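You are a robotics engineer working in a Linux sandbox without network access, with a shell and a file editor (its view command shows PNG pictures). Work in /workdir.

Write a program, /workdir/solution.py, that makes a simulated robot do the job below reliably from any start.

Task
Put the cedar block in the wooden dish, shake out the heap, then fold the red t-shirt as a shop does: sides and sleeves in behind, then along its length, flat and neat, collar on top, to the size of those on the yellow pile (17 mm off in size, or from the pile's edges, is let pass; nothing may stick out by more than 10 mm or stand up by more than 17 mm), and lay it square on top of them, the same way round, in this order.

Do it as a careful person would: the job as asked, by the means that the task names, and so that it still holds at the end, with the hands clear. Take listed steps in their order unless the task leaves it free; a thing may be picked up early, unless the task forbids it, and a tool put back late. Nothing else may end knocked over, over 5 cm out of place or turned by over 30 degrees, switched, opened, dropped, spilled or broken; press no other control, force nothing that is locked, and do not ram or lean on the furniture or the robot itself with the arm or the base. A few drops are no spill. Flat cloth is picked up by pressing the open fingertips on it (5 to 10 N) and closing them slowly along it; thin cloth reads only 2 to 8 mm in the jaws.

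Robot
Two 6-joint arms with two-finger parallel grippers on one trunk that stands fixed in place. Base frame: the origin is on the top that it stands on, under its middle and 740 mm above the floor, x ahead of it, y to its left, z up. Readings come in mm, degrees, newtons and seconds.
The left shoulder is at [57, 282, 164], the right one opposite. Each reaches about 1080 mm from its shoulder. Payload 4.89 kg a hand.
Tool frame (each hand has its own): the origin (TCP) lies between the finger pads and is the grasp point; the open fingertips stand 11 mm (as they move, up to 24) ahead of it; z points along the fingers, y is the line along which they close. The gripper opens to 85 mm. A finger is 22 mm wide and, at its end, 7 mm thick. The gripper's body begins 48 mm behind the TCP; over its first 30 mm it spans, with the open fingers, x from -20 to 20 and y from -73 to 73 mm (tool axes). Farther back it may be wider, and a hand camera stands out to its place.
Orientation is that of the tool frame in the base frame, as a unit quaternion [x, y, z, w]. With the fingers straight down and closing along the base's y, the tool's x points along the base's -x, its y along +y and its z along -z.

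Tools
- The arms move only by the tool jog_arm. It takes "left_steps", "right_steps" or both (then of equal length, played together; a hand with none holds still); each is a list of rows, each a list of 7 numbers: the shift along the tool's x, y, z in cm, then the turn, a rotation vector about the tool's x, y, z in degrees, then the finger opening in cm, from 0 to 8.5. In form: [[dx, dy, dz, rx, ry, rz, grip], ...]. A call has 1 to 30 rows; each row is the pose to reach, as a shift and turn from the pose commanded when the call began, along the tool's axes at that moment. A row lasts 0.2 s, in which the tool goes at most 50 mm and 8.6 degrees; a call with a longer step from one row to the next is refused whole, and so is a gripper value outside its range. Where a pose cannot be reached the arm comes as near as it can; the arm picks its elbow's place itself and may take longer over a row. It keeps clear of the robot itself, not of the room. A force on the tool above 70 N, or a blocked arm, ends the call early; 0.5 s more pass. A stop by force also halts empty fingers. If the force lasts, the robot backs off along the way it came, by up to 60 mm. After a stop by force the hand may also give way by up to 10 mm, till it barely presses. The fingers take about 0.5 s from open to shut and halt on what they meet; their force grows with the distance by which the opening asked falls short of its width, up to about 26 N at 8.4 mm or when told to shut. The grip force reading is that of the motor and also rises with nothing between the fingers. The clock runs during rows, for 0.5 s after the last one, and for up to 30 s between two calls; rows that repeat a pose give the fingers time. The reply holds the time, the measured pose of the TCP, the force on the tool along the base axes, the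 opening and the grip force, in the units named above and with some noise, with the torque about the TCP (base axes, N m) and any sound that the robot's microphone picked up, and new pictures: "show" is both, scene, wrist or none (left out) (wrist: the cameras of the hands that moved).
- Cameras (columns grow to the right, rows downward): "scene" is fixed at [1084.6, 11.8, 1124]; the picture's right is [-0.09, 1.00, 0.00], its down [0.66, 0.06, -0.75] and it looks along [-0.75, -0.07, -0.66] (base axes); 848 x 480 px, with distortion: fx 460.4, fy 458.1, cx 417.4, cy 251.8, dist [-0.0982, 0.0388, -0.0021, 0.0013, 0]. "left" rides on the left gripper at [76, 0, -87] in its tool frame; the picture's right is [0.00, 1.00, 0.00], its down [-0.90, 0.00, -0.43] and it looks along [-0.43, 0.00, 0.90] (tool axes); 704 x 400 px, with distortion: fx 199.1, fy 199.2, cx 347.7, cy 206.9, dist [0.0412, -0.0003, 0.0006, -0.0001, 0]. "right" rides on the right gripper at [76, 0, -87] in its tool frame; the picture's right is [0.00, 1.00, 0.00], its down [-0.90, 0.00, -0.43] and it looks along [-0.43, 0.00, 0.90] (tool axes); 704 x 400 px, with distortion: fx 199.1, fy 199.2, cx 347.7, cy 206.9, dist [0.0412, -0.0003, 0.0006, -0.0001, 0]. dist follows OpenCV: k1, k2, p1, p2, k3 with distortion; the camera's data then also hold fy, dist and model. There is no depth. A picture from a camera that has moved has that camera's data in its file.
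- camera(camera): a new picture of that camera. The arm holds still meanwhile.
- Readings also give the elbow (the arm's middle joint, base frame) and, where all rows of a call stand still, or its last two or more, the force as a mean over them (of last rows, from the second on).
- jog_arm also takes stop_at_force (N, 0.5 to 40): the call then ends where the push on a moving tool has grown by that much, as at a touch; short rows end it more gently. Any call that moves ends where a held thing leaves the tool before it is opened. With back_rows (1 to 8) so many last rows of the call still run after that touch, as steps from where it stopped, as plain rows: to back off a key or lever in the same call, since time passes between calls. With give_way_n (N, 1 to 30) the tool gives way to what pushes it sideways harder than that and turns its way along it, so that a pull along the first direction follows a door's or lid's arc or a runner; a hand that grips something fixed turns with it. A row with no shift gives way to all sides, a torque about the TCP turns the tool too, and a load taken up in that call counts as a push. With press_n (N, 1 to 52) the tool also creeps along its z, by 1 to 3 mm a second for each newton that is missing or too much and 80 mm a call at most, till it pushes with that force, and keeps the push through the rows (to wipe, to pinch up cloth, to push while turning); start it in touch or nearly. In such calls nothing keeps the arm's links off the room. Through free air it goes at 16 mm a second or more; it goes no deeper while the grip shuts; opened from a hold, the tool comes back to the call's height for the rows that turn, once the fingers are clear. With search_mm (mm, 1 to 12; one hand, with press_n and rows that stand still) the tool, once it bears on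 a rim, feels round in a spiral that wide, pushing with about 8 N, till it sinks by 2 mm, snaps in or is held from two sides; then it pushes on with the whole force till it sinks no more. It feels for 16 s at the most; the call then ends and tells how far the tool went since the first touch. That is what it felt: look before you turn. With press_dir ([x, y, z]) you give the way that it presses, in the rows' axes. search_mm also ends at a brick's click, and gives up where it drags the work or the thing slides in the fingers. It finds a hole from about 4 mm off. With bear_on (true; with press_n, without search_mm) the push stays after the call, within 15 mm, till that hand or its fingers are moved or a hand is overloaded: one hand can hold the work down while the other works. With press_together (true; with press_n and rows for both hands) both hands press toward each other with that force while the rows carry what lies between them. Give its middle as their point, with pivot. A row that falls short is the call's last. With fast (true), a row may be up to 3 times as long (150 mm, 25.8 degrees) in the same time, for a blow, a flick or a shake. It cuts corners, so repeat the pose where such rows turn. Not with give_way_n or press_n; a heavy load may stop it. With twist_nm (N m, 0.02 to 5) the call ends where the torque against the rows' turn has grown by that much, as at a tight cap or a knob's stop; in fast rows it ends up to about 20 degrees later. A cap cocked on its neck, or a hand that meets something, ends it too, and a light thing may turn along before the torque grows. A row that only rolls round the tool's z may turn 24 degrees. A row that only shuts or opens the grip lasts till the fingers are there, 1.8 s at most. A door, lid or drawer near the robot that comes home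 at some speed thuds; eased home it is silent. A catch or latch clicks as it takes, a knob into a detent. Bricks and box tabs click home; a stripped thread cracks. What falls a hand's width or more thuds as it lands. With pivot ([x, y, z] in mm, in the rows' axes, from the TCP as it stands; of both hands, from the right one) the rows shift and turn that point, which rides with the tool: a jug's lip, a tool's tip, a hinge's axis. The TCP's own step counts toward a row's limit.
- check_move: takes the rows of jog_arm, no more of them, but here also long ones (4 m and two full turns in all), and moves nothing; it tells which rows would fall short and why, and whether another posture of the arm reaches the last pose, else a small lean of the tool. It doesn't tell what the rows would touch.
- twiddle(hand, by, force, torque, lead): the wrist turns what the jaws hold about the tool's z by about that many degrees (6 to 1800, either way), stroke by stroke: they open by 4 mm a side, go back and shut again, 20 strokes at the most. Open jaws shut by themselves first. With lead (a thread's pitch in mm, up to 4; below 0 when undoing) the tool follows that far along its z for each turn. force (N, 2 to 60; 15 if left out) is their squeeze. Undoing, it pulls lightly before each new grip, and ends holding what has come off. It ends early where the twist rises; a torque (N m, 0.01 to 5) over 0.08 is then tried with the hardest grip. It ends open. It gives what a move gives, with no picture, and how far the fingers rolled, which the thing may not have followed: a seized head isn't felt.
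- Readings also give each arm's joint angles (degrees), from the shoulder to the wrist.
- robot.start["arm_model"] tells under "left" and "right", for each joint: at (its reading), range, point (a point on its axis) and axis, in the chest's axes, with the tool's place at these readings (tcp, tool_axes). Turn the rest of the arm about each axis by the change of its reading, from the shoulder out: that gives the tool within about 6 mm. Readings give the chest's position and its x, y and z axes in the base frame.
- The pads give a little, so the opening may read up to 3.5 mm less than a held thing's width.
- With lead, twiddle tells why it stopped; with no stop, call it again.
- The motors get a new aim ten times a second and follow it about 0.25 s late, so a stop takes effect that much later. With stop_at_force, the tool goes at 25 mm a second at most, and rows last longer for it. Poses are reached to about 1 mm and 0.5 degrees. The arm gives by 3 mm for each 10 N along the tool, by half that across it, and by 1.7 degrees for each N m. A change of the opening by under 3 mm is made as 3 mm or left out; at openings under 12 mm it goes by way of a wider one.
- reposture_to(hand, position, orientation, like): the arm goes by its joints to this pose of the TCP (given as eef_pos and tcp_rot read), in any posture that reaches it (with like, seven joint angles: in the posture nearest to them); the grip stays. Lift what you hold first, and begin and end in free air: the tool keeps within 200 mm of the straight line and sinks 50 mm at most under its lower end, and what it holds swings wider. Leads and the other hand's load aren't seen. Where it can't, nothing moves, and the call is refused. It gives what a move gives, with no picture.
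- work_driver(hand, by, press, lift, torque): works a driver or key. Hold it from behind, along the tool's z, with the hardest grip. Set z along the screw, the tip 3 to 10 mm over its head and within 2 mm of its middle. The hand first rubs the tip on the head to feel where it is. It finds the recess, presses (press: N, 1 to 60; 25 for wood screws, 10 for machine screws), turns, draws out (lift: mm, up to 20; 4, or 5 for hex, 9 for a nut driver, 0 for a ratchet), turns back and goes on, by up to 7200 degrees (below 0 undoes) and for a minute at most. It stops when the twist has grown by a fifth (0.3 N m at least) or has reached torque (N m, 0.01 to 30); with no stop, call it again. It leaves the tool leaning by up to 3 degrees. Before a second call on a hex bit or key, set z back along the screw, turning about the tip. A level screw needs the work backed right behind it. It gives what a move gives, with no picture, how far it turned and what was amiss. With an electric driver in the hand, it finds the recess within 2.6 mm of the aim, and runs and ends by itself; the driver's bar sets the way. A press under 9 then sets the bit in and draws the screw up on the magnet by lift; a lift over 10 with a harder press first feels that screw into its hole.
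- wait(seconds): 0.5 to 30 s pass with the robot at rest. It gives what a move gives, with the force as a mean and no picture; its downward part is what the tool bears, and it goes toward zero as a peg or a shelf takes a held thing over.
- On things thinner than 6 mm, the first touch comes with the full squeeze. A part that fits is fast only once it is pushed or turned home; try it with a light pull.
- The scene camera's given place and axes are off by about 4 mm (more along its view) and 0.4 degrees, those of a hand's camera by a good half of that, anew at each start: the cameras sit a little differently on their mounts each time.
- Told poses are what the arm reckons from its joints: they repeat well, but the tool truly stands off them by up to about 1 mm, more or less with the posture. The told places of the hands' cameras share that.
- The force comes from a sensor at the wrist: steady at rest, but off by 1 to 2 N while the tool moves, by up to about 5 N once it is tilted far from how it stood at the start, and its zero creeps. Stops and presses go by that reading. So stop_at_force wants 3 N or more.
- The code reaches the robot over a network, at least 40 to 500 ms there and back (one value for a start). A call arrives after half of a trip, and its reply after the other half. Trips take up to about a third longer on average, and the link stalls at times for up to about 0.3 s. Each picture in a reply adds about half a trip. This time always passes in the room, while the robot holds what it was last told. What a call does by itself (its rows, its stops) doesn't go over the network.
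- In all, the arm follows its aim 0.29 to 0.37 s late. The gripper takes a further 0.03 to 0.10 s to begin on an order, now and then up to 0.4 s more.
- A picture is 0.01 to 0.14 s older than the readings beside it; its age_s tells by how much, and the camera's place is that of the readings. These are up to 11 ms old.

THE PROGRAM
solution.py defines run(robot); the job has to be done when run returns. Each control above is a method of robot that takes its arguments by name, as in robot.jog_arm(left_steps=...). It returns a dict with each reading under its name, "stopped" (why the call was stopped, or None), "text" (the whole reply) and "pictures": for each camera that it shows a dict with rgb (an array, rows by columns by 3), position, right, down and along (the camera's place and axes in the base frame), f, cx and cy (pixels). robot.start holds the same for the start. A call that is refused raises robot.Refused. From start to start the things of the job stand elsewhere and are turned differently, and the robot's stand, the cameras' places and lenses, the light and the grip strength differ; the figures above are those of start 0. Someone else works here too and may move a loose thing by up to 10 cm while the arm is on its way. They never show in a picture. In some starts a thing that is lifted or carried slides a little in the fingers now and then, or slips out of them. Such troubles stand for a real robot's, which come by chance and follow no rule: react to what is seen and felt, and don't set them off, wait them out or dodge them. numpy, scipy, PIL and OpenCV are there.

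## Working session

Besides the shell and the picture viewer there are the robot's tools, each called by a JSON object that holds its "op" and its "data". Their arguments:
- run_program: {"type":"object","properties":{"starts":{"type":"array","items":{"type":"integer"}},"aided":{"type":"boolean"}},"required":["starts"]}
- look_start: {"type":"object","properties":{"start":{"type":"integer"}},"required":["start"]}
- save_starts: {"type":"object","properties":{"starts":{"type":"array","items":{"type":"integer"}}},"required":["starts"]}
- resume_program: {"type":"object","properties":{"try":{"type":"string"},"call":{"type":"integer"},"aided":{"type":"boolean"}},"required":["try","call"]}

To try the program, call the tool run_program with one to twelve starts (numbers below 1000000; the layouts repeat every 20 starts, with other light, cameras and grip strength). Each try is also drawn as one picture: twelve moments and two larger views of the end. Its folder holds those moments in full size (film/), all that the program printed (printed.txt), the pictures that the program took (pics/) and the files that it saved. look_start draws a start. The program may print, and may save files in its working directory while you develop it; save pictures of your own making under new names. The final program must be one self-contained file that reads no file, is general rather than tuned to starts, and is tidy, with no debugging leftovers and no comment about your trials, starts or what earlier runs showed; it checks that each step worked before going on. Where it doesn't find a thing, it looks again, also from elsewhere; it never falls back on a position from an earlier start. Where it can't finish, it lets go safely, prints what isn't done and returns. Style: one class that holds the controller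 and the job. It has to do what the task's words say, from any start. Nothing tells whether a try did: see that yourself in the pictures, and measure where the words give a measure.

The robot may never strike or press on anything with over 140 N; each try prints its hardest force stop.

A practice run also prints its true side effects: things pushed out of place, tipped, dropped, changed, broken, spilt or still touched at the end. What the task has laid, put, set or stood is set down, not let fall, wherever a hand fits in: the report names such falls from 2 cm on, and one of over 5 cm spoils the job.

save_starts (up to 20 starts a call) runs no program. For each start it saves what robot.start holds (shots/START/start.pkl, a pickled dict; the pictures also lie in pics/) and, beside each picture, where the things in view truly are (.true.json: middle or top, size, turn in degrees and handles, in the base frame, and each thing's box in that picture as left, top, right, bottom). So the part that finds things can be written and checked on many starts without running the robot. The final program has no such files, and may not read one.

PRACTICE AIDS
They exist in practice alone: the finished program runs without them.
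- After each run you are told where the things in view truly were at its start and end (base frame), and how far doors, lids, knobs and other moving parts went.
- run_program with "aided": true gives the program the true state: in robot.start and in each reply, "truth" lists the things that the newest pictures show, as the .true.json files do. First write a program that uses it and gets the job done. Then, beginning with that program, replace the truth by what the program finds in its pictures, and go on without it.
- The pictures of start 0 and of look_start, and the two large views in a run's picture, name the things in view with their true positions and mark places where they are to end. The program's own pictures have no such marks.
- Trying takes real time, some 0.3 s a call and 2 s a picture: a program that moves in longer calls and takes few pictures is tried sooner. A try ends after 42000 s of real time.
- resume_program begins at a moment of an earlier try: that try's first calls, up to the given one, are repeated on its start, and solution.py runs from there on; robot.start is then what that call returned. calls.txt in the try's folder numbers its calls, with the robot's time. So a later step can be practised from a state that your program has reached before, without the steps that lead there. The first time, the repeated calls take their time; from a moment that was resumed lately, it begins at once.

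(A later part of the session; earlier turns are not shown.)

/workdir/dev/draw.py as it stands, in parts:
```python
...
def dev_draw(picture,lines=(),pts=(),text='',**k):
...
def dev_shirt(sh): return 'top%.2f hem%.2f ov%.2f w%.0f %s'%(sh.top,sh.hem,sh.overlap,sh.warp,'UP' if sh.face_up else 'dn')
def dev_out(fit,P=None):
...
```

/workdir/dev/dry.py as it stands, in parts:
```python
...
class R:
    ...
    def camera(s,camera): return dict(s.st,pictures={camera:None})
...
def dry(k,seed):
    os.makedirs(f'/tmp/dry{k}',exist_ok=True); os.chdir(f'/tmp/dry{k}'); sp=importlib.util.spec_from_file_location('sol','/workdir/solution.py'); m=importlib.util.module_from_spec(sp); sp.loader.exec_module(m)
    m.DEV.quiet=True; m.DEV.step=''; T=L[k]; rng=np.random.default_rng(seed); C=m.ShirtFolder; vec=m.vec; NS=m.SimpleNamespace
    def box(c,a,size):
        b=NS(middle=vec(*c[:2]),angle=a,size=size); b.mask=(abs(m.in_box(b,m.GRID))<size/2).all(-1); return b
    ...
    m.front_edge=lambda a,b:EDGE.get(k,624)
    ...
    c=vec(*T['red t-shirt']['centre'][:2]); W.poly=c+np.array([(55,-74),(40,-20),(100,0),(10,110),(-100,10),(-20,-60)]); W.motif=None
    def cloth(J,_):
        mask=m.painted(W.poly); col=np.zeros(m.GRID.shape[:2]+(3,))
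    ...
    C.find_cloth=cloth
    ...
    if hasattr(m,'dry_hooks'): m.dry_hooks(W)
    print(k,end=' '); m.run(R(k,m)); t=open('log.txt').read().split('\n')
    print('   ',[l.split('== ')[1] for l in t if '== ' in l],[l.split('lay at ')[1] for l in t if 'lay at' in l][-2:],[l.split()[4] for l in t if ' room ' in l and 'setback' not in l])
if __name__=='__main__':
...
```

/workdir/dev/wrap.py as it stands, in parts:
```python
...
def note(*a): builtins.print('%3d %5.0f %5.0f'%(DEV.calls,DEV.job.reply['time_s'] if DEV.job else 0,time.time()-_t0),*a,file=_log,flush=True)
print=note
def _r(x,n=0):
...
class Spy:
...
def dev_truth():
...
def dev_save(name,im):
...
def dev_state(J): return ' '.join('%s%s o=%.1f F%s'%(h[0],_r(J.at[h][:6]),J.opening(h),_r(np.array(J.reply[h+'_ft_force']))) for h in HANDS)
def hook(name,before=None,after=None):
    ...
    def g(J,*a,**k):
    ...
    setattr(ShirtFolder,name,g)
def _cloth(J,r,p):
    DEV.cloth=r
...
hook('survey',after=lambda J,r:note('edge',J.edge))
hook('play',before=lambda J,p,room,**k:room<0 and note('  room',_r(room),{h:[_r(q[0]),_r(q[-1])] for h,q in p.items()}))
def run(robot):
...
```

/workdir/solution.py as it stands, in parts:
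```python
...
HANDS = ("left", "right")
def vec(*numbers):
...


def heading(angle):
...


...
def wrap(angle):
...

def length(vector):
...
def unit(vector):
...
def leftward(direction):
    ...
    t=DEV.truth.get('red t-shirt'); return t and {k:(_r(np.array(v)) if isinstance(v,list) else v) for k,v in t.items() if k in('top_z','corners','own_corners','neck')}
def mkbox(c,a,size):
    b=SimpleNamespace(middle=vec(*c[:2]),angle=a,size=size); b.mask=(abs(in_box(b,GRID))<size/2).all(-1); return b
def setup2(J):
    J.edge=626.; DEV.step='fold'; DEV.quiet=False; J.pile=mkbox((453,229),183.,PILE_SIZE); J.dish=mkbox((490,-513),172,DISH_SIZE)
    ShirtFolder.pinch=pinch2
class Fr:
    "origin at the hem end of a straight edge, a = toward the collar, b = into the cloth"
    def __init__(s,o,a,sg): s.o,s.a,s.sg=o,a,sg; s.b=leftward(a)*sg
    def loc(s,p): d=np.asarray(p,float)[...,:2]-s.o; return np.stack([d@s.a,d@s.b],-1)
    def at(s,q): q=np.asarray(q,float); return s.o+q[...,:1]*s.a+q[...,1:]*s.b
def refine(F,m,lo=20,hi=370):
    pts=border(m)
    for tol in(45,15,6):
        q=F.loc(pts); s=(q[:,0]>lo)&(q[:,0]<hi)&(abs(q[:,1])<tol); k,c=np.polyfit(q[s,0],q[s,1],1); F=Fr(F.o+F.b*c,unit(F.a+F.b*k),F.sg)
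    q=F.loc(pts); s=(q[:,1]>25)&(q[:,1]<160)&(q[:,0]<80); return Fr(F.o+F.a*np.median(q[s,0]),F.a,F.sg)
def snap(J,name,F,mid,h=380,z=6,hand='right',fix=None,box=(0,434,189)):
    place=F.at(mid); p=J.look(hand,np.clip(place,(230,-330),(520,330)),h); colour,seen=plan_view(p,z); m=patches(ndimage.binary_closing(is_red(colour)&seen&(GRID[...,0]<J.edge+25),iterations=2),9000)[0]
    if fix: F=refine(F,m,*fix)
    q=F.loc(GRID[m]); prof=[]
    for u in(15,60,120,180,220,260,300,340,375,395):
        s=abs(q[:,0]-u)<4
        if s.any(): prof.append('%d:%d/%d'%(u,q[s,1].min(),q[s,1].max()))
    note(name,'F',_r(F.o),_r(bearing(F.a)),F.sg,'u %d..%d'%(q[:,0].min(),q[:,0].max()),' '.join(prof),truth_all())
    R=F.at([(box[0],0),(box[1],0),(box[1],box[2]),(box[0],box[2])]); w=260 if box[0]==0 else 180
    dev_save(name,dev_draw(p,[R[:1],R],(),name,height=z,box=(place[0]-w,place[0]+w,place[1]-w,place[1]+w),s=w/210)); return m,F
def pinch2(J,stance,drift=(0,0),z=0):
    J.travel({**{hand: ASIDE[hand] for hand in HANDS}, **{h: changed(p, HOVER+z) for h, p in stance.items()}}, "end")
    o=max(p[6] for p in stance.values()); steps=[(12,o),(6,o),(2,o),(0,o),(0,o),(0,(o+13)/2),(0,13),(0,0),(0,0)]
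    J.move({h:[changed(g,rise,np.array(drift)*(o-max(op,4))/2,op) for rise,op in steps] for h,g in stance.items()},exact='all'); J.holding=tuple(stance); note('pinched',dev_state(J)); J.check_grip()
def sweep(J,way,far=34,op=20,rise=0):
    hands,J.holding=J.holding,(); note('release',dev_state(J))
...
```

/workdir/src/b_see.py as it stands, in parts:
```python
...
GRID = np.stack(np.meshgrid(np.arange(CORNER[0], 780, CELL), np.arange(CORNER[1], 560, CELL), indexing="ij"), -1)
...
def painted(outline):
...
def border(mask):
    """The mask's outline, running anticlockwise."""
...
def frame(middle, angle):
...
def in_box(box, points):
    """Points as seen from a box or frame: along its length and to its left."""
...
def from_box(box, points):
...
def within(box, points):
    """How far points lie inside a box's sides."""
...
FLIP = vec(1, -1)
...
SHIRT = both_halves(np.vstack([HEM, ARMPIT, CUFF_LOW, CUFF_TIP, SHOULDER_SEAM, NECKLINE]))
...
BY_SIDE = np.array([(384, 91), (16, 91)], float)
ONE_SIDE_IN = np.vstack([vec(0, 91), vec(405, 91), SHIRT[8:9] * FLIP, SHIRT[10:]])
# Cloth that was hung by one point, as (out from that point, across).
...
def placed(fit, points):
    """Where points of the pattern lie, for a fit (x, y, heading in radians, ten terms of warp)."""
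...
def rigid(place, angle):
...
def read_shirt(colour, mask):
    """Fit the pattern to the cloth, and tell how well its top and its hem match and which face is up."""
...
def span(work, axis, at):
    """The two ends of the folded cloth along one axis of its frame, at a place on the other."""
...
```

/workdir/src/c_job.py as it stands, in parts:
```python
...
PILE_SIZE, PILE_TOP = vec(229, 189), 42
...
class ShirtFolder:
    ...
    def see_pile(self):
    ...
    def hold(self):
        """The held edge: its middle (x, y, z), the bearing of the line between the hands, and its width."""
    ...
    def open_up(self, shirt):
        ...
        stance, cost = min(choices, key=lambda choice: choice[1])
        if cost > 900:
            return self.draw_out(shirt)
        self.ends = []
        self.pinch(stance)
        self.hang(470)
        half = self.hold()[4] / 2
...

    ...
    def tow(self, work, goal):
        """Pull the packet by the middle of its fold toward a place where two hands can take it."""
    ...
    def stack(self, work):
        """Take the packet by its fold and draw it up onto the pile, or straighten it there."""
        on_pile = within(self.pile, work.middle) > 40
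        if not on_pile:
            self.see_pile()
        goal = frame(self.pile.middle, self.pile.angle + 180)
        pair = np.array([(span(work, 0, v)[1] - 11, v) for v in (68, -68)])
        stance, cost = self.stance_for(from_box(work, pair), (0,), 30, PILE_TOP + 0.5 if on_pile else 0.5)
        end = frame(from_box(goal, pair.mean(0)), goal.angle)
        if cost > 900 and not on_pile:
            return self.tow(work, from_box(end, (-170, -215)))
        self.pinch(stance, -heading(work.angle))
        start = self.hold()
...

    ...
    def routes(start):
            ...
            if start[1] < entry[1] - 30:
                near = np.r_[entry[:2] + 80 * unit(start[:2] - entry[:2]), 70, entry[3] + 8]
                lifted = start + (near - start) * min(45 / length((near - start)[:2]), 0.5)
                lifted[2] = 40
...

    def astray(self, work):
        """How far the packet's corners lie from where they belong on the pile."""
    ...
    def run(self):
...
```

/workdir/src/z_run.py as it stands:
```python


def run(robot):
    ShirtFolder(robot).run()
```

```bash
cd /workdir && python3 - <<'E'
s=open('src/b_see.py').read()
s=s.replace("np.vstack([vec(0, 91), vec(405, 91), SHIRT[8:9] * FLIP, SHIRT[10:]])","np.vstack([vec(0, 91), vec(405, 91), SHIRT[7:]])")
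open('src/b_see.py','w').write(s)
s=open('src/c_job.py').read()
s=s.replace('''        on_pile = within(self.pile, work.middle) > 40
        if not on_pile:
            self.see_pile()
''','''        on_pile, clear = self.astray(work) < 50, within(self.pile, work.outline).max() < -15
        if clear:
            self.see_pile()
''')
s=s.replace('''(0,), 30, PILE_TOP + 0.5 if on_pile else 0.5)''','''(0,), 30, PILE_TOP if on_pile else None)''')
s=s.replace('''        if cost > 900 and not on_pile:
            return self.tow(work, from_box(end, (-170, -215)))
''','''        if cost > 900:
            if not clear:
                raise RuntimeError("the folded shirt cannot be taken where it lies")
            return self.tow(work, from_box(end, (-170, -215)))
''')
s=s.replace('''                near = np.r_[entry[:2] + 80 * unit(start[:2] - entry[:2]), 70, entry[3] + 8]
''','''                near = entry + (start - entry) * min(80 / length((start - entry)[:2]), 0.5)
                near[2] = 70
''')
open('src/c_job.py','w').write(s)
E
cat > dev/build.py <<'E'
import sys,glob
parts=[open(f).read() for f in sorted(glob.glob('/workdir/src/[a-y]_*.py'))]
if sys.argv[1]=='final': parts.append(open('/workdir/src/z_run.py').read())
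else: parts+=['\n'+open('/workdir/dev/'+f).read() for f in('draw.py','wrap.py','exp/'+sys.argv[1]+'.py')]
open('/workdir/solution.py','w').write(''.join(parts))
E
python3 - <<'E'
s=open('/workdir/dev/wrap.py').read()
a=s.index('def _cloth'); b=s.index("hook('play'")
s=s[:a]+'''def mkbox(c,a,size):
    b=SimpleNamespace(middle=vec(*c[:2]),angle=a,size=size); b.mask=within(b,GRID)>0; return b
def scene(J,name): dev_save(name,cv2.resize(np.asarray(J.robot.camera(camera='scene')['pictures']['scene']['rgb'])[200:440,280:640,::-1],None,fx=1.5,fy=1.5,interpolation=cv2.INTER_CUBIC)); note(name,dev_truth())
def _cloth(J,r,p,height=3):
    DEV.cloth=r; DEV.level=height
    if r is not None:
        DEV.cpic=p
        if height==3: note('cloth',dev_shirt(r),'whole' if r.whole else 'CUT',dev_truth())
def _draw(J,pts=(),name='look'):
    c=DEV.cloth
    if not DEV.quiet and DEV.level==3: dev_save(name,dev_draw(DEV.cpic,[border(c.mask),dev_out(c.fit)],pts,'%d %s %s\\n%s'%(DEV.calls,name,DEV.truth.get('red t-shirt',{}).get('lies_open',''),dev_shirt(c)),box=(J.edge-640,J.edge+30,-520,280),s=2.4))
def _work(J,w):
    st=np.linspace(-w.size[0]/2+35,w.size[0]/2-35,8); sp=np.array([span(w,1,u) for u in st]); g=frame(J.pile.middle,J.pile.angle+180); near=J.astray(w)<60
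    ex='' if not near else 'ASTRAY %.1f off %s turn %.1f out %.1f'%(J.astray(w),_r(in_box(g,w.middle),1),wrap(w.angle-g.angle),-within(J.pile,w.outline).min())
    note('work',w.stage,'UP' if DEV.cloth.face_up else 'dn',_r(w),'R',_r(sp[:,0]),'L',_r(sp[:,1]),ex,dev_truth())
    if not DEV.quiet:
        b=J.pile if near else w; R=from_box(b,np.array([(1,1),(1,-1),(-1,-1),(-1,1)])*(PILE_SIZE if near else w.size)/2); h=270 if w.size[0]>300 else 170; m=w.middle
        dev_save('work',dev_draw(DEV.cpic,[R[:1],R],(),'%d %s %s z%s\\n%s'%(DEV.calls,w.stage,_r(w.size),DEV.truth.get('red t-shirt',{}).get('top_z',''),ex[7:]),height=DEV.level,box=(m[0]-h,m[0]+h,m[1]-h,m[1]+h),s=h/165))
DEV.level=0; DEV.step=''
hook('find_cloth',after=_cloth); hook('see_work',after=_work)
for _n in('find_pile','find_dish','find_block'): hook(_n,after=lambda J,r,p,n=_n:note(n,_r(r)))
for _n in('draw_out','open_up','relay','move_block','first_side','second_side','collar_down','stack','tow'): hook(_n,before=lambda J,*a,n=_n,**k:(setattr(DEV,'step',n),note('==',DEV.step)))
hook('pinch',before=lambda J,st,*a,**k:_draw(J,[st[h][:2] for h in HANDS if h in st],DEV.step),after=lambda J,r,*a,**k:note('pinched',dev_state(J)))
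hook('hang',after=lambda J,r,*a,**k:note('hung',_r(J.hold()),dev_state(J)))
hook('plan_lay',after=lambda J,r,*a,**k:note('lay at',_r(r[0])))
hook('release',before=lambda J,*a,**k:note('release',dev_state(J)))
hook('survey',after=lambda J,r:note('edge',J.edge))
'''+s[b:]
open('/workdir/dev/wrap.py','w').write(s)
s=open('/workdir/dev/dry.py').read()
a=s.index('    def cloth(J,_)'); b=s.index("    print(k,end")
s=s[:a]+'''    def cloth(J,_,height=3):
        mask=m.painted(W.poly); col=np.zeros(m.GRID.shape[:2]+(3,))
        if W.motif is not None: col[m.length(m.GRID-W.motif)<25,1]=1
        s=m.read_shirt(col,mask); s.middle=m.GRID[mask].mean(0); s.whole=True; m.DEV.cloth=s; m.DEV.level=height; m.note('cloth',m.dev_shirt(s)); return s
    C.find_cloth=cloth
    def pinched(J,r,st,*a,**kw):
        if m.DEV.step=='relay':
            s=m.DEV.cloth; W.v=(st['left'][:2]-st['right'][:2])@m.leftward(m.heading(np.degrees(s.fit[2])))
    m.hook('pinch',after=pinched)
    def laid(J,F,outline,held=None,later=()):
        W.poly=m.from_box(F,outline); up=W.motif is not None; W.motif=None
        if m.DEV.step=='open_up':
            fit=m.rigid(m.from_box(F,(180,0)),F.angle+rng.choice([0,180,45,135,90,270])+rng.normal(0,15)); W.poly=m.placed(fit,np.vstack([m.SHIRT[:4],[(330,0)],m.SHIRT[-4:]])); W.motif=m.placed(fit,m.MOTIF) if rng.random()<.5 else None
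        if m.DEV.step=='relay' and up!=((W.v>0)==(held is m.BY_TOP)): W.motif=m.from_box(F,m.MOTIF)
    m.hook('lay',after=laid); m.W=W
    def rect(J,L,up):
        W.poly=m.from_box(J.work,np.array([(1,1),(1,-1),(-1,-1),(-1,1)])*vec(L,184)/2); W.motif=J.work.middle if up else None
    m.hook('second_side',after=lambda J,r,w:rect(J,424,0))
    for n in('collar_down','tow','stack'): m.hook(n,after=lambda J,r,*a:rect(J,226,1))
'''+s[b:]
s=s.replace("l.split('== ')[1] for","l.split('== ')[1][:4] for").replace("if ' room ' in l and 'setback' not in l])","if ' room ' in l and 'setback' not in l],[l[15:] for l in t if 'setback' in l or 'done' in l][:4])")
open('/workdir/dev/dry.py','w').write(s)
E
cat > dev/exp/all.py <<'E'
def experiment(J): J.run()
E
python3 dev/build.py all && time python3 dev/dry.py "[2]" 0; cut -c1-220 /tmp/dry2/log.txt
```

```text
2 ok 1016 26
    ['move', 'rela', 'draw', 'rela', 'open', 'rela', 'firs', 'seco', 'coll', 'stac', 'tow', 'stac', 'stac', 'stac', 'stac', 'rela', 'draw', 'rela', 'open', 'rela', 'firs', 'seco', 'coll', 'stac', 'tow', 'stac', 'stac', 'stac', 'stac', 'rela', 'draw', 'rela', 'open', 'rela', 'rela', 'firs', 'seco', 'coll', 'stac', 'tow', 'stac', 'stac', 'stac', 'stac', 'rela', 'draw', 'rela', 'open', 'rela', 'open', 'rela', 'rela', 'firs', 'seco', 'coll', 'stac', 'tow', 'stac', 'stac', 'stac', 'stac'] ['[153, -62, 90]', '[235, -236, 126]'] [] [' setback: the shirt does not lie neatly', ' setback: the shirt does not lie neatly', ' setback: the shirt does not lie neatly', ' setback: the shirt does not lie neatly']
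  5     3     0 edge 624
  5     3     0 == move_block
 16    19     0 release l[520, 570, 280, 0, 0, 0] o=85.0 F[0, 0, 0] r[490, -513, 4, -8, 0, 0] o=35.0 F[0, 0, 0]
 24    25     0 cloth top0.00 hem0.48 ov0.16 w32 dn
 24    25     0 == relay
 24    25     0 == draw_out
 27    32     0 pinched l[216, 40, -2, 0, 0, 0] o=3.0 F[0, 0, 0] r[480, -520, 280, 0, 0, 0] o=85.0 F[0, 0, 0]
 29    38     0 hung [450, -10, 490, 90, 0] l[450, -10, 490, 0, 0, 0] o=3.0 F[0, 0, 0] r[480, -520, 280, 0, 0, 0] o=85.0 F[0, 0, 0]
 29    38     1 lay at [142, -120, 96]
 31    45     1 release l[142, -120, 7, 0, 0, 0] o=3.0 F[0, 0, 0] r[480, -520, 280, 0, 0, 0] o=85.0 F[0, 0, 0]
 34    51     1 cloth top0.46 hem0.43 ov0.68 w41 dn
 34    51     1 == relay
 34    51     1 == open_up
 38    61     1 pinched l[158, -150, -2, 17, 0, 0] o=3.0 F[0, 0, 0] r[562, -24, 0, 197, -11, -4] o=3.0 F[0, 0, 0]
 41    69     1 hung [450, -100, 470, 90, 435] l[450, 118, 470, -90, 0, 0] o=3.0 F[0, 0, 0] r[450, -318, 470, 90, 0, 0] o=3.0 F[0, 0, 0]
 41    69     2 lay at [235, -272, 126]
 43    76     2 release l[107, -96, 7, -54, 0, -6] o=3.0 F[0, 0, 0] r[363, -448, 7, 126, 0, 0] o=3.0 F[0, 0, 0]
 46    82     2 cloth top0.46 hem0.99 ov0.87 w39 dn
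 46    82     2 == relay
 50    92     2 pinched l[166, -52, -2, 28, 0, 0] o=3.0 F[0, 0, 0] r[404, 76, 0, 208, 11, 6] o=3.0 F[0, 0, 0]
 52   100     2 hung [450, -100, 440, 90, 276] l[450, 38, 440, -90, 0, 0] o=3.0 F[0, 0, 0] r[450, -238, 440, 90, 0, 0] o=3.0 F[0, 0, 0]
 52   100     3 lay at [189, -260, 120]
 54   108     3 release l[120, -140, 7, -60, 0, 8] o=3.0 F[0, 0, 0] r[258, -380, 7, 120, 14, 0] o=3.0 F[0, 0, 0]
 57   113     3 cloth top1.00 hem1.00 ov0.98 w2 UP
 57   113     3 == first_side
 61   122     3 pinched l[556, -154, -2, -151, 0, 0] o=3.0 F[0, 0, 0] r[232, -331, 2, 29, 21, 12] o=3.0 F[0, 0, 0]
 63   129     3 hung [450, -100, 380, 90, 375] l[450, 87, 380, -90, 0, 0] o=3.0 F[0, 0, 0] r[450, -287, 380, 90, 0, 0] o=3.0 F[0, 0, 0]
 63   129     4 lay at [235, -236, 126]
 65   136     4 release l[125, -84, 7, -54, 0, 0] o=3.0 F[0, 0, 0] r[345, -388, 7, 126, 0, 0] o=3.0 F[0, 0, 0]
 68   142     4 cloth top0.80 hem0.95 ov0.90 w34 dn
 68   142     4 work one side in dn {'middle': [322, -153], 'angle': 126.0, 'size': [437, 243]} R [-121, -121, -121, -121, -122, -196, -176, -90] L [122, 122, 122, 121, 121, 121, 121, 121]  None
 68   142     4 == second_side
 71   149     4 pinched l[408, 35, -2, -54, 0, 0] o=3.0 F[0, 0, 0] r[515, -262, -2, 126, 0, 0] o=3.0 F[0, 0, 0]
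 72   152     4 release l[221, -101, 11, -54, 0, 0] o=3.0 F[0, 0, 0] r[455, -306, 8, 126, 0, 0] o=3.0 F[0, 0, 0]
 75   159     5 cloth top0.55 hem0.63 ov0.66 w35 dn
 75   159     5 work strip dn {'middle': [297, -170], 'angle': 125.9, 'size': [428, 187]} R [-93, -93, -94, -93, -94, -94, -95, -94] L [93, 93, 93, 94, 94, 94, 94, 94]  None
 75   159     5 == collar_down
 78   168     5 pinched l[245, 22, -2, -144, 0, 0] o=3.0 F[0, 0, 0] r[131, -61, -2, 36, 0, 0] o=3.0 F[0, 0, 0]
 80   175     5 release l[480, -303, 12, -144, 0, 0] o=3.0 F[0, 0, 0] r[367, -385, 12, 36, 0, 0] o=3.0 F[0, 0, 0]
 84   182     5 cloth top0.63 hem0.11 ov0.41 w43 UP
 84   182     5 work packet UP {'middle': [381, -286], 'angle': 125.9, 'size': [231, 187]} R [-93, -94, -93, -94, -94, -94, -94, -94] L [93, 93, 94, 94, 93, 94, 94, 94]  None
 84   182     5 == stack
 86   184     5 == tow
 89   189     5 pinched l[520, 570, 280, 0, 0, 0] o=85.0 F[0, 0, 0] r[328, -212, -1, 36, 0, 0] o=3.0 F[0, 0, 0]
 90   192     5 release l[520, 570, 280, 0, 0, 0] o=85.0 F[0, 0, 0] r[406, 0, 14, -9, 0, 0] o=3.0 F[0, 0, 0]
 93   196     5 cloth top0.60 hem0.11 ov0.41 w44 UP
 93   196     5 work packet UP {'middle': [383, -87], 'angle': 80.9, 'size': [231, 187]} R [-94, -94, -93, -94, -94, -94, -94, -94] L [94, 94, 94, 93, 93, 93, 94, 94]  None
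 93   196     5 == stack
 99   207     5 pinched l[330, 12, -2, -8, 0, 0] o=3.0 F[0, 0, 0] r[464, -8, 0, 172, 12, -2] o=3.0 F[0, 0, 0]
100   213     5 release l[552, 302, 53, -86, 0, 0] o=3.0 F[0, 0, 0] r[560, 167, 53, 94, 0, 0] o=3.0 F[0, 0, 0]
103   218     5 cloth top0.62 hem0.11 ov0.40 w43 UP
103   218     5 work packet UP {'middle': [467, 229], 'angle': 3.8, 'size': [230, 187]} R [-93, -93, -94, -94, -93, -94, -94, -94] L [94, 94, 93, 93, 93, 94, 92, 93] ASTRAY 15.2 off [13.8, -0.6] turn 0.8 out 12.8 None
103   218     5 == stack
106   224     6 pinched l[553, 303, 40, -87, 0, 0] o=3.0 F[0, 0, 0] r[559, 167, 40, 93, 0, 0] o=3.0 F[0, 0, 0]
107   225     6 release l[553, 302, 53, -88, 0, 0] o=3.0 F[0, 0, 0] r[557, 166, 53, 92, 0, 0] o=3.0 F[0, 0, 0]
110   230     6 cloth top0.62 hem0.10 ov0.40 w42 UP
110   230     6 work packet UP {'middle': [466, 232], 'angle': 1.4, 'size': [231, 186]} R [-93, -94, -94, -93, -93, -92, -93, -93] L [93, 92, 92, 93, 93, 94, 94, 93] ASTRAY 15.8 off [13.1, 2.4] turn -1.6 out 13.8 None
110   230     6 == stack
113   236     6 pinched l[553, 302, 40, -87, 0, 0] o=3.0 F[0, 0, 0] r[559, 166, 40, 93, 0, 0] o=3.0 F[0, 0, 0]
114   237     6 release l[551, 302, 53, -86, 0, 0] o=3.0 F[0, 0, 0] r[561, 167, 53, 94, 0, 0] o=3.0 F[0, 0, 0]
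117   242     6 cloth top0.62 hem0.11 ov0.41 w43 UP
117   242     6 work packet UP {'middle': [466, 228], 'angle': 4.2, 'size': [231, 187]} R [-94, -94, -93, -93, -94, -94, -94, -94] L [93, 93, 94, 94, 92, 93, 93, 93] ASTRAY 14.8 off [12.9, -1.4] turn 1.2 out 14.5 None
117   242     6 == stack
120   248     6 pinched l[551, 303, 40, -86, 0, 0] o=3.0 F[0, 0, 0] r[561, 167, 40, 94, 0, 0] o=3.0 F[0, 0, 0]
121   249     6 release l[553, 302, 53, -87, 0, 0] o=3.0 F[0, 0, 0] r[560, 167, 53, 93, 0, 0] o=3.0 F[0, 0, 0]
124   254     6 cloth top0.63 hem0.10 ov0.40 w43 UP
124   254     6 work packet UP {'middle': [466, 230], 'angle': 2.8, 'size': [231, 186]} R [-93, -94, -94, -93, -94, -93, -94, -93] L [93, 94, 93, 94, 92, 93, 94, 93] ASTRAY 13.4 off [13.0, 0.4] turn -0.2 out 12.8 None
124   254     6 setback: the shirt does not lie neatly
126   256     6 cloth top0.63 hem0.10 ov0.40 w43 UP
126   256     6 == relay
126   256     6 == draw_out
129   262     6 pinched l[466, 230, 40, 0, 0, 0] o=3.0 F[0, 0, 0] r[480, -520, 280, 0, 0, 0] o=85.0 F[0, 0, 0]
131   268     6 hung [450, -10, 490, 90, 0] l[450, -10, 490, 0, 0, 0] o=3.0 F[0, 0, 0] r[480, -520, 280, 0, 0, 0] o=85.0 F[0, 0, 0]
131   268     7 lay at [142, -120, 96]
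133   275     7 release l[142, -120, 7, 0, 0, 0] o=3.0 F[0, 0, 0] r[480, -520, 280, 0, 0, 0] o=85.0 F[0, 0, 0]
136   281     7 cloth top0.46 hem0.43 ov0.68 w41 dn
136   281     7 == relay
136   281     7 == open_up
140   290     7 pinched l[158, -150, -2, 17, 0, 0] o=3.0 F[0, 0, 0] r[562, -24, 0, 197, -11, -4] o=3.0 F[0, 0, 0]
143   299     7 hung [450, -100, 470, 90, 435] l[450, 118, 470, -90, 0, 0] o=3.0 F[0, 0, 0] r[450, -318, 470, 90, 0, 0] o=3.0 F[0, 0, 0]
143   299     8 lay at [235, -272, 126]
145   306     8 release l[107, -96, 7, -54, 0, -6] o=3.0 F[0, 0, 0] r[363, -448, 7, 126, 0, 0] o=3.0 F[0, 0, 0]
148   312     8 cloth top0.44 hem0.99 ov0.87 w39 dn
148   312     8 == relay
151   319     8 pinched l[586, -34, -2, -91, 0, 0] o=3.0 F[0, 0, 0] r[582, -304, -2, 89, 0, 0] o=3.0 F[0, 0, 0]
153   324     8 hung [450, -100, 440, 90, 276] l[450, 38, 440, -90, 0, 0] o=3.0 F[0, 0, 0] r[450, -238, 440, 90, 0, 0] o=3.0 F[0, 0, 0]
153   324     8 lay at [189, -260, 120]
155   332     9 release l[120, -140, 7, -60, 0, 8] o=3.0 F[0, 0, 0] r[258, -380, 7, 120, 14, 0] o=3.0 F[0, 0, 0]
158   338     9 cloth top1.00 hem1.00 ov0.98 w2 UP
158   338     9 == first_side
162   346     9 pinched l[556, -154, -2, -151, 0, 0] o=3.0 F[0, 0, 0] r[232, -331, 2, 29, 21, 12] o=3.0 F[0, 0, 0]
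164   353     9 hung [450, -100, 380, 90, 375] l[450, 87, 380, -90, 0, 0] o=3.0 F[0, 0, 0] r[450, -287, 380, 90, 0, 0] o=3.0 F[0, 0, 0]
164   353    10 lay at [235, -236, 126]
166   360    10 release l[125, -84, 7, -54, 0, 0] o=3.0 F[0, 0, 0] r[345, -388, 7, 126, 0, 0] o=3.0 F[0, 0, 0]
169   366    10 cloth top0.80 hem0.95 ov0.90 w34 dn
169   366    10 work one side in dn {'middle': [322, -153], 'angle': 126.0, 'size': [437, 243]} R [-121, -121, -121, -121, -122, -196, -176, -90] L [122, 122, 122, 121, 121, 121, 121, 121]  None
169   366    10 == second_side
172   373    10 pinched l[408, 35, -2, -54, 0, 0] o=3.0 F[0, 0, 0] r[515, -262, -2, 126, 0, 0] o=3.0 F[0, 0, 0]
173   377    10 release l[221, -101, 11, -54, 0, 0] o=3.0 F[0, 0, 0] r[455, -306, 8, 126, 0, 0] o=3.0 F[0, 0, 0]
176   383    10 cloth top0.55 hem0.63 ov0.66 w35 dn
176   383    10 work strip dn {'middle': [297, -170], 'angle': 125.9, 'size': [428, 187]} R [-93, -93, -94, -93, -94, -94, -95, -94] L [93, 93, 93, 94, 94, 94, 94, 94]  None
176   383    10 == collar_down
179   392    10 pinched l[245, 22, -2, -144, 0, 0] o=3.0 F[0, 0, 0] r[131, -61, -2, 36, 0, 0] o=3.0 F[0, 0, 0]
181   399    11 release l[480, -303, 12, -144, 0, 0] o=3.0 F[0, 0, 0] r[367, -385, 12, 36, 0, 0] o=3.0 F[0, 0, 0]
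185   407    11 cloth top0.63 hem0.11 ov0.41 w43 UP
185   407    11 work packet UP {'middle': [381, -286], 'angle': 125.9, 'size': [231, 187]} R [-93, -94, -93, -94, -94, -94, -94, -94] L [93, 93, 94, 94, 93, 94, 94, 94]  None
185   407    11 == stack
187   408    11 == tow
190   414    11 pinched l[520, 570, 280, 0, 0, 0] o=85.0 F[0, 0, 0] r[328, -212, -1, 36, 0, 0] o=3.0 F[0, 0, 0]
191   417    11 release l[520, 570, 280, 0, 0, 0] o=85.0 F[0, 0, 0] r[406, 0, 14, -9, 0, 0] o=3.0 F[0, 0, 0]
194   420    11 cloth top0.60 hem0.11 ov0.41 w44 UP
194   420    11 work packet UP {'middle': [383, -87], 'angle': 80.9, 'size': [231, 187]} R [-94, -94, -93, -94, -94, -94, -94, -94] L [94, 94, 94, 93, 93, 93, 94, 94]  None
194   420    11 == stack
200   431    11 pinched l[330, 12, -2, -8, 0, 0] o=3.0 F[0, 0, 0] r[464, -8, 0, 172, 12, -2] o=3.0 F[0, 0, 0]
201   437    11 release l[552, 302, 53, -86, 0, 0] o=3.0 F[0, 0, 0] r[560, 167, 53, 94, 0, 0] o=3.0 F[0, 0, 0]
204   442    11 cloth top0.62 hem0.11 ov0.40 w43 UP
204   442    11 work packet UP {'middle': [467, 229], 'angle': 3.8, 'size': [230, 187]} R [-93, -93, -94, -94, -93, -94, -94, -94] L [94, 94, 93, 93, 93, 94, 92, 93] ASTRAY 15.2 off [13.8, -0.6] turn 0.8 out 12.8 None
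204   442    11 == stack
207   449    11 pinched l[553, 303, 40, -87, 0, 0] o=3.0 F[0, 0, 0] r[559, 167, 40, 93, 0, 0] o=3.0 F[0, 0, 0]
208   449    11 release l[553, 302, 53, -88, 0, 0] o=3.0 F[0, 0, 0] r[557, 166, 53, 92, 0, 0] o=3.0 F[0, 0, 0]
211   454    11 cloth top0.62 hem0.10 ov0.40 w42 UP
211   454    11 work packet UP {'middle': [466, 232], 'angle': 1.4, 'size': [231, 186]} R [-93, -94, -94, -93, -93, -92, -93, -93] L [93, 92, 92, 93, 93, 94, 94, 93] ASTRAY 15.8 off [13.1, 2.4] turn -1.6 out 13.8 None
211   454    11 == stack
214   461    11 pinched l[553, 302, 40, -87, 0, 0] o=3.0 F[0, 0, 0] r[559, 166, 40, 93, 0, 0] o=3.0 F[0, 0, 0]
215   461    11 release l[551, 302, 53, -86, 0, 0] o=3.0 F[0, 0, 0] r[561, 167, 53, 94, 0, 0] o=3.0 F[0, 0, 0]
218   466    12 cloth top0.62 hem0.11 ov0.41 w43 UP
218   466    12 work packet UP {'middle': [466, 228], 'angle': 4.2, 'size': [231, 187]} R [-94, -94, -93, -93, -94, -94, -94, -94] L [93, 93, 94, 94, 92, 93, 93, 93] ASTRAY 14.8 off [12.9, -1.4] turn 1.2 out 14.5 None
218   466    12 == stack
221   473    12 pinched l[551, 303, 40, -86, 0, 0] o=3.0 F[0, 0, 0] r[561, 167, 40, 94, 0, 0] o=3.0 F[0, 0, 0]
222   473    12 release l[553, 302, 53, -87, 0, 0] o=3.0 F[0, 0, 0] r[560, 167, 53, 93, 0, 0] o=3.0 F[0, 0, 0]
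225   478    12 cloth top0.63 hem0.10 ov0.40 w43 UP
225   478    12 work packet UP {'middle': [466, 230], 'angle': 2.8, 'size': [231, 186]} R [-93, -94, -94, -93, -94, -93, -94, -93] L [93, 94, 93, 94, 92, 93, 94, 93] ASTRAY 13.4 off [13.0, 0.4] turn -0.2 out 12.8 None
225   478    12 setback: the shirt does not lie neatly
227   480    12 cloth top0.63 hem0.10 ov0.40 w43 UP
227   480    12 == relay
227   480    12 == draw_out
230   486    12 pinched l[466, 230, 40, 0, 0, 0] o=3.0 F[0, 0, 0] r[480, -520, 280, 0, 0, 0] o=85.0 F[0, 0, 0]
232   492    12 hung [450, -10, 490, 90, 0] l[450, -10, 490, 0, 0, 0] o=3.0 F[0, 0, 0] r[480, -520, 280, 0, 0, 0] o=85.0 F[0, 0, 0]
232   492    12 lay at [142, -120, 96]
234   500    13 release l[142, -120, 7, 0, 0, 0] o=3.0 F[0, 0, 0] r[480, -520, 280, 0, 0, 0] o=85.0 F[0, 0, 0]
237   505    13 cloth top0.46 hem0.43 ov0.68 w41 dn
237   505    13 == relay
237   505    13 == open_up
241   515    13 pinched l[158, -150, -2, 17, 0, 0] o=3.0 F[0, 0, 0] r[562, -24, 0, 197, -11, -4] o=3.0 F[0, 0, 0]
244   523    13 hung [450, -100, 470, 90, 435] l[450, 118, 470, -90, 0, 0] o=3.0 F[0, 0, 0] r[450, -318, 470, 90, 0, 0] o=3.0 F[0, 0, 0]
244   523    13 lay at [235, -272, 126]
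246   530    14 release l[107, -96, 7, -54, 0, -6] o=3.0 F[0, 0, 0] r[363, -448, 7, 126, 0, 0] o=3.0 F[0, 0, 0]
249   536    14 cloth top0.45 hem0.99 ov0.87 w39 UP
249   536    14 == relay
253   545    14 pinched l[600, -270, -2, -149, 0, 0] o=3.0 F[0, 0, 0] r[370, -408, -2, 31, 0, 0] o=3.0 F[0, 0, 0]
255   551    14 hung [450, -100, 440, 90, 274] l[450, 37, 440, -90, 0, 0] o=3.0 F[0, 0, 0] r[450, -237, 440, 90, 0, 0] o=3.0 F[0, 0, 0]
255   551    14 lay at [189, -260, 120]
257   559    14 release l[120, -141, 7, -60, 0, 8] o=3.0 F[0, 0, 0] r[258, -379, 7, 120, 14, 0] o=3.0 F[0, 0, 0]
260   565    15 cloth top1.00 hem1.00 ov0.98 w2 dn
260   565    15 == relay
263   572    15 pinched l[450, 26, -2, -60, 0, 0] o=3.0 F[0, 0, 0] r[568, -180, -2, 120, 0, 0] o=3.0 F[0, 0, 0]
265   578    15 hung [450, -100, 440, 90, 243] l[450, 22, 440, -90, 0, 0] o=3.0 F[0, 0, 0] r[450, -222, 440, 90, 0, 0] o=3.0 F[0, 0, 0]
265   578    15 lay at [153, -62, 90]
267   584    15 release l[153, 60, 7, -90, 0, 0] o=3.0 F[0, 0, 0] r[153, -184, 9, 90, 16, 16] o=3.0 F[0, 0, 0]
270   590    16 cloth top1.00 hem1.00 ov0.98 w2 UP
270   590    16 == first_side
274   599    16 pinched l[153, 30, -2, -1, 0, 0] o=3.0 F[0, 0, 0] r[523, 21, -2, 179, 0, 0] o=3.0 F[0, 0, 0]
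276   607    16 hung [450, -100, 380, 90, 376] l[450, 88, 380, -90, 0, 0] o=3.0 F[0, 0, 0] r[450, -288, 380, 90, 0, 0] o=3.0 F[0, 0, 0]
276   607    17 lay at [235, -236, 126]
278   614    17 release l[124, -84, 7, -54, 0, 0] o=3.0 F[0, 0, 0] r[346, -388, 7, 126, 0, 0] o=3.0 F[0, 0, 0]
281   619    17 cloth top0.80 hem0.95 ov0.90 w34 dn
281   619    17 work one side in dn {'middle': [322, -153], 'angle': 126.0, 'size': [437, 243]} R [-121, -121, -121, -121, -122, -196, -176, -90] L [122, 122, 122, 121, 121, 121, 121, 121]  None
281   619    17 == second_side
284   627    17 pinched l[408, 35, -2, -54, 0, 0] o=3.0 F[0, 0, 0] r[515, -262, -2, 126, 0, 0] o=3.0 F[0, 0, 0]
285   630    17 release l[221, -101, 11, -54, 0, 0] o=3.0 F[0, 0, 0] r[455, -306, 8, 126, 0, 0] o=3.0 F[0, 0, 0]
288   637    17 cloth top0.55 hem0.63 ov0.66 w35 dn
288   637    17 work strip dn {'middle': [297, -170], 'angle': 125.9, 'size': [428, 187]} R [-93, -93, -94, -93, -94, -94, -95, -94] L [93, 93, 93, 94, 94, 94, 94, 94]  None
288   637    17 == collar_down
291   646    18 pinched l[245, 22, -2, -144, 0, 0] o=3.0 F[0, 0, 0] r[131, -61, -2, 36, 0, 0] o=3.0 F[0, 0, 0]
293   653    18 release l[480, -303, 12, -144, 0, 0] o=3.0 F[0, 0, 0] r[367, -385, 12, 36, 0, 0] o=3.0 F[0, 0, 0]
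297   660    18 cloth top0.63 hem0.11 ov0.41 w43 UP
297   660    18 work packet UP {'middle': [381, -286], 'angle': 125.9, 'size': [231, 187]} R [-93, -94, -93, -94, -94, -94, -94, -94] L [93, 93, 94, 94, 93, 94, 94, 94]  None
297   660    18 == stack
299   662    18 == tow
302   667    18 pinched l[520, 570, 280, 0, 0, 0] o=85.0 F[0, 0, 0] r[328, -212, -1, 36, 0, 0] o=3.0 F[0, 0, 0]
303   670    18 release l[520, 570, 280, 0, 0, 0] o=85.0 F[0, 0, 0] r[406, 0, 14, -9, 0, 0] o=3.0 F[0, 0, 0]
306   674    18 cloth top0.60 hem0.11 ov0.41 w44 UP
306   674    18 work packet UP {'middle': [383, -87], 'angle': 80.9, 'size': [231, 187]} R [-94, -94, -93, -94, -94, -94, -94, -94] L [94, 94, 94, 93, 93, 93, 94, 94]  None
306   674    18 == stack
312   685    18 pinched l[330, 12, -2, -8, 0, 0] o=3.0 F[0, 0, 0] r[464, -8, 0, 172, 12, -2] o=3.0 F[0, 0, 0]
313   691    18 release l[552, 302, 53, -86, 0, 0] o=3.0 F[0, 0, 0] r[560, 167, 53, 94, 0, 0] o=3.0 F[0, 0, 0]
316   696    18 cloth top0.62 hem0.11 ov0.40 w43 UP
316   696    18 work packet UP {'middle': [467, 229], 'angle': 3.8, 'size': [230, 187]} R [-93, -93, -94, -94, -93, -94, -94, -94] L [94, 94, 93, 93, 93, 94, 92, 93] ASTRAY 15.2 off [13.8, -0.6] turn 0.8 out 12.8 None
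316   696    18 == stack
319   702    18 pinched l[553, 303, 40, -87, 0, 0] o=3.0 F[0, 0, 0] r[559, 167, 40, 93, 0, 0] o=3.0 F[0, 0, 0]
320   703    18 release l[553, 302, 53, -88, 0, 0] o=3.0 F[0, 0, 0] r[557, 166, 53, 92, 0, 0] o=3.0 F[0, 0, 0]
323   708    18 cloth top0.62 hem0.10 ov0.40 w42 UP
323   708    18 work packet UP {'middle': [466, 232], 'angle': 1.4, 'size': [231, 186]} R [-93, -94, -94, -93, -93, -92, -93, -93] L [93, 92, 92, 93, 93, 94, 94, 93] ASTRAY 15.8 off [13.1, 2.4] turn -1.6 out 13.8 None
323   708    18 == stack
326   714    18 pinched l[553, 302, 40, -87, 0, 0] o=3.0 F[0, 0, 0] r[559, 166, 40, 93, 0, 0] o=3.0 F[0, 0, 0]
327   715    18 release l[551, 302, 53, -86, 0, 0] o=3.0 F[0, 0, 0] r[561, 167, 53, 94, 0, 0] o=3.0 F[0, 0, 0]
330   720    19 cloth top0.62 hem0.11 ov0.41 w43 UP
330   720    19 work packet UP {'middle': [466, 228], 'angle': 4.2, 'size': [231, 187]} R [-94, -94, -93, -93, -94, -94, -94, -94] L [93, 93, 94, 94, 92, 93, 93, 93] ASTRAY 14.8 off [12.9, -1.4] turn 1.2 out 14.5 None
330   720    19 == stack
333   726    19 pinched l[551, 303, 40, -86, 0, 0] o=3.0 F[0, 0, 0] r[561, 167, 40, 94, 0, 0] o=3.0 F[0, 0, 0]
334   727    19 release l[553, 302, 53, -87, 0, 0] o=3.0 F[0, 0, 0] r[560, 167, 53, 93, 0, 0] o=3.0 F[0, 0, 0]
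337   732    19 cloth top0.63 hem0.10 ov0.40 w43 UP
337   732    19 work packet UP {'middle': [466, 230], 'angle': 2.8, 'size': [231, 186]} R [-93, -94, -94, -93, -94, -93, -94, -93] L [93, 94, 93, 94, 92, 93, 94, 93] ASTRAY 13.4 off [13.0, 0.4] turn -0.2 out 12.8 None
337   732    19 setback: the shirt does not lie neatly
339   734    19 cloth top0.63 hem0.10 ov0.40 w43 UP
339   734    19 == relay
339   734    19 == draw_out
342   739    19 pinched l[466, 230, 40, 0, 0, 0] o=3.0 F[0, 0, 0] r[480, -520, 280, 0, 0, 0] o=85.0 F[0, 0, 0]
344   746    19 hung [450, -10, 490, 90, 0] l[450, -10, 490, 0, 0, 0] o=3.0 F[0, 0, 0] r[480, -520, 280, 0, 0, 0] o=85.0 F[0, 0, 0]
344   746    20 lay at [142, -120, 96]
346   753    20 release l[142, -120, 7, 0, 0, 0] o=3.0 F[0, 0, 0] r[480, -520, 280, 0, 0, 0] o=85.0 F[0, 0, 0]
349   758    20 cloth top0.46 hem0.43 ov0.68 w41 dn
349   758    20 == relay
349   758    20 == open_up
353   768    20 pinched l[158, -150, -2, 17, 0, 0] o=3.0 F[0, 0, 0] r[562, -24, 0, 197, -11, -4] o=3.0 F[0, 0, 0]
356   777    20 hung [450, -100, 470, 90, 435] l[450, 118, 470, -90, 0, 0] o=3.0 F[0, 0, 0] r[450, -318, 470, 90, 0, 0] o=3.0 F[0, 0, 0]
356   777    20 lay at [235, -272, 126]
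358   784    20 release l[107, -96, 7, -54, 0, -6] o=3.0 F[0, 0, 0] r[363, -448, 7, 126, 0, 0] o=3.0 F[0, 0, 0]
361   790    21 cloth top0.45 hem0.99 ov0.87 w40 dn
361   790    21 == relay
361   790    21 == open_up
365   800    21 pinched l[158, -236, 0, 70, 4, 11] o=3.0 F[0, 0, 0] r[486, 42, -2, 190, 0, 0] o=3.0 F[0, 0, 0]
368   809    21 hung [450, -100, 470, 90, 448] l[450, 124, 470, -60, 0, 0] o=3.0 F[0, 0, 0] r[450, -324, 470, 60, 0, 0] o=3.0 F[0, 0, 0]
368   809    21 lay at [223, -260, 120]
370   816    21 release l[111, -66, 7, -30, 6, 0] o=3.0 F[0, 0, 0] r[335, -454, 7, 90, 0, 0] o=3.0 F[0, 0, 0]
373   821    22 cloth top0.45 hem0.99 ov0.86 w40 UP
373   821    22 == relay
376   828    22 pinched l[504, 38, -2, -65, 0, 0] o=3.0 F[0, 0, 0] r[618, -204, -2, 115, 0, 0] o=3.0 F[0, 0, 0]
378   834    22 hung [450, -100, 440, 90, 274] l[450, 37, 440, -90, 0, 0] o=3.0 F[0, 0, 0] r[450, -237, 440, 90, 0, 0] o=3.0 F[0, 0, 0]
378   834    22 lay at [189, -260, 120]
380   842    22 release l[121, -142, 7, -60, 0, 8] o=3.0 F[0, 0, 0] r[257, -378, 7, 120, 14, 0] o=3.0 F[0, 0, 0]
383   848    23 cloth top1.00 hem1.00 ov0.98 w2 dn
383   848    23 == relay
386   855    23 pinched l[450, 26, -2, -60, 0, 0] o=3.0 F[0, 0, 0] r[568, -180, -2, 120, 0, 0] o=3.0 F[0, 0, 0]
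388   861    23 hung [450, -100, 440, 90, 243] l[450, 22, 440, -90, 0, 0] o=3.0 F[0, 0, 0] r[450, -222, 440, 90, 0, 0] o=3.0 F[0, 0, 0]
388   861    23 lay at [153, -62, 90]
390   867    23 release l[153, 60, 7, -90, 0, 0] o=3.0 F[0, 0, 0] r[153, -184, 9, 90, 16, 16] o=3.0 F[0, 0, 0]
393   873    23 cloth top1.00 hem1.00 ov0.98 w2 UP
393   873    23 == first_side
397   882    24 pinched l[153, 30, -2, -1, 0, 0] o=3.0 F[0, 0, 0] r[523, 21, -2, 179, 0, 0] o=3.0 F[0, 0, 0]
399   890    24 hung [450, -100, 380, 90, 376] l[450, 88, 380, -90, 0, 0] o=3.0 F[0, 0, 0] r[450, -288, 380, 90, 0, 0] o=3.0 F[0, 0, 0]
399   890    25 lay at [235, -236, 126]
401   897    25 release l[124, -84, 7, -54, 0, 0] o=3.0 F[0, 0, 0] r[346, -388, 7, 126, 0, 0] o=3.0 F[0, 0, 0]
404   902    25 cloth top0.80 hem0.95 ov0.90 w34 dn
404   902    25 work one side in dn {'middle': [322, -153], 'angle': 126.0, 'size': [437, 243]} R [-121, -121, -121, -121, -122, -196, -176, -90] L [122, 122, 122, 121, 121, 121, 121, 121]  None
404   902    25 == second_side
407   910    25 pinched l[408, 35, -2, -54, 0, 0] o=3.0 F[0, 0, 0] r[515, -262, -2, 126, 0, 0] o=3.0 F[0, 0, 0]
408   913    25 release l[221, -101, 11, -54, 0, 0] o=3.0 F[0, 0, 0] r[455, -306, 8, 126, 0, 0] o=3.0 F[0, 0, 0]
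411   920    25 cloth top0.55 hem0.63 ov0.66 w35 dn
411   920    25 work strip dn {'middle': [297, -170], 'angle': 125.9, 'size': [428, 187]} R [-93, -93, -94, -93, -94, -94, -95, -94] L [93, 93, 93, 94, 94, 94, 94, 94]  None
411   920    25 == collar_down
414   929    25 pinched l[245, 22, -2, -144, 0, 0] o=3.0 F[0, 0, 0] r[131, -61, -2, 36, 0, 0] o=3.0 F[0, 0, 0]
416   936    25 release l[480, -303, 12, -144, 0, 0] o=3.0 F[0, 0, 0] r[367, -385, 12, 36, 0, 0] o=3.0 F[0, 0, 0]
420   943    25 cloth top0.63 hem0.11 ov0.41 w43 UP
420   943    25 work packet UP {'middle': [381, -286], 'angle': 125.9, 'size': [231, 187]} R [-93, -94, -93, -94, -94, -94, -94, -94] L [93, 93, 94, 94, 93, 94, 94, 94]  None
420   943    25 == stack
422   945    25 == tow
425   950    25 pinched l[520, 570, 280, 0, 0, 0] o=85.0 F[0, 0, 0] r[328, -212, -1, 36, 0, 0] o=3.0 F[0, 0, 0]
426   953    25 release l[520, 570, 280, 0, 0, 0] o=85.0 F[0, 0, 0] r[406, 0, 14, -9, 0, 0] o=3.0 F[0, 0, 0]
429   957    25 cloth top0.60 hem0.11 ov0.41 w44 UP
429   957    25 work packet UP {'middle': [383, -87], 'angle': 80.9, 'size': [231, 187]} R [-94, -94, -93, -94, -94, -94, -94, -94] L [94, 94, 94, 93, 93, 93, 94, 94]  None
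429   957    25 == stack
435   968    25 pinched l[330, 12, -2, -8, 0, 0] o=3.0 F[0, 0, 0] r[464, -8, 0, 172, 12, -2] o=3.0 F[0, 0, 0]
436   974    26 release l[552, 302, 53, -86, 0, 0] o=3.0 F[0, 0, 0] r[560, 167, 53, 94, 0, 0] o=3.0 F[0, 0, 0]
439   979    26 cloth top0.62 hem0.11 ov0.40 w43 UP
439   979    26 work packet UP {'middle': [467, 229], 'angle': 3.8, 'size': [230, 187]} R [-93, -93, -94, -94, -93, -94, -94, -94] L [94, 94, 93, 93, 93, 94, 92, 93] ASTRAY 15.2 off [13.8, -0.6] turn 0.8 out 12.8 None
439   979    26 == stack
442   985    26 pinched l[553, 303, 40, -87, 0, 0] o=3.0 F[0, 0, 0] r[559, 167, 40, 93, 0, 0] o=3.0 F[0, 0, 0]
443   986    26 release l[553, 302, 53, -88, 0, 0] o=3.0 F[0, 0, 0] r[557, 166, 53, 92, 0, 0] o=3.0 F[0, 0, 0]
446   991    26 cloth top0.62 hem0.10 ov0.40 w42 UP
446   991    26 work packet UP {'middle': [466, 232], 'angle': 1.4, 'size': [231, 186]} R [-93, -94, -94, -93, -93, -92, -93, -93] L [93, 92, 92, 93, 93, 94, 94, 93] ASTRAY 15.8 off [13.1, 2.4] turn -1.6 out 13.8 None
446   991    26 == stack
449   997    26 pinched l[553, 302, 40, -87, 0, 0] o=3.0 F[0, 0, 0] r[559, 166, 40, 93, 0, 0] o=3.0 F[0, 0, 0]
450   998    26 release l[551, 302, 53, -86, 0, 0] o=3.0 F[0, 0, 0] r[561, 167, 53, 94, 0, 0] o=3.0 F[0, 0, 0]
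453  1003    26 cloth top0.62 hem0.11 ov0.41 w43 UP
453  1003    26 work packet UP {'middle': [466, 228], 'angle': 4.2, 'size': [231, 187]} R [-94, -94, -93, -93, -94, -94, -94, -94] L [93, 93, 94, 94, 92, 93, 93, 93] ASTRAY 14.8 off [12.9, -1.4] turn 1.2 out 14.5 None
453  1003    26 == stack
456  1009    26 pinched l[551, 303, 40, -86, 0, 0] o=3.0 F[0, 0, 0] r[561, 167, 40, 94, 0, 0] o=3.0 F[0, 0, 0]
457  1010    26 release l[553, 302, 53, -87, 0, 0] o=3.0 F[0, 0, 0] r[560, 167, 53, 93, 0, 0] o=3.0 F[0, 0, 0]
460  1015    26 cloth top0.63 hem0.10 ov0.40 w43 UP
460  1015    26 work packet UP {'middle': [466, 230], 'angle': 2.8, 'size': [231, 186]} R [-93, -94, -94, -93, -94, -93, -94, -93] L [93, 94, 93, 94, 92, 93, 94, 93] ASTRAY 13.4 off [13.0, 0.4] turn -0.2 out 12.8 None
460  1015    26 setback: the shirt does not lie neatly
461  1016    26 not done: the shirt is not folded and on the pile
real	0m27.025s
user	0m22.316s
sys	0m3.122s
```

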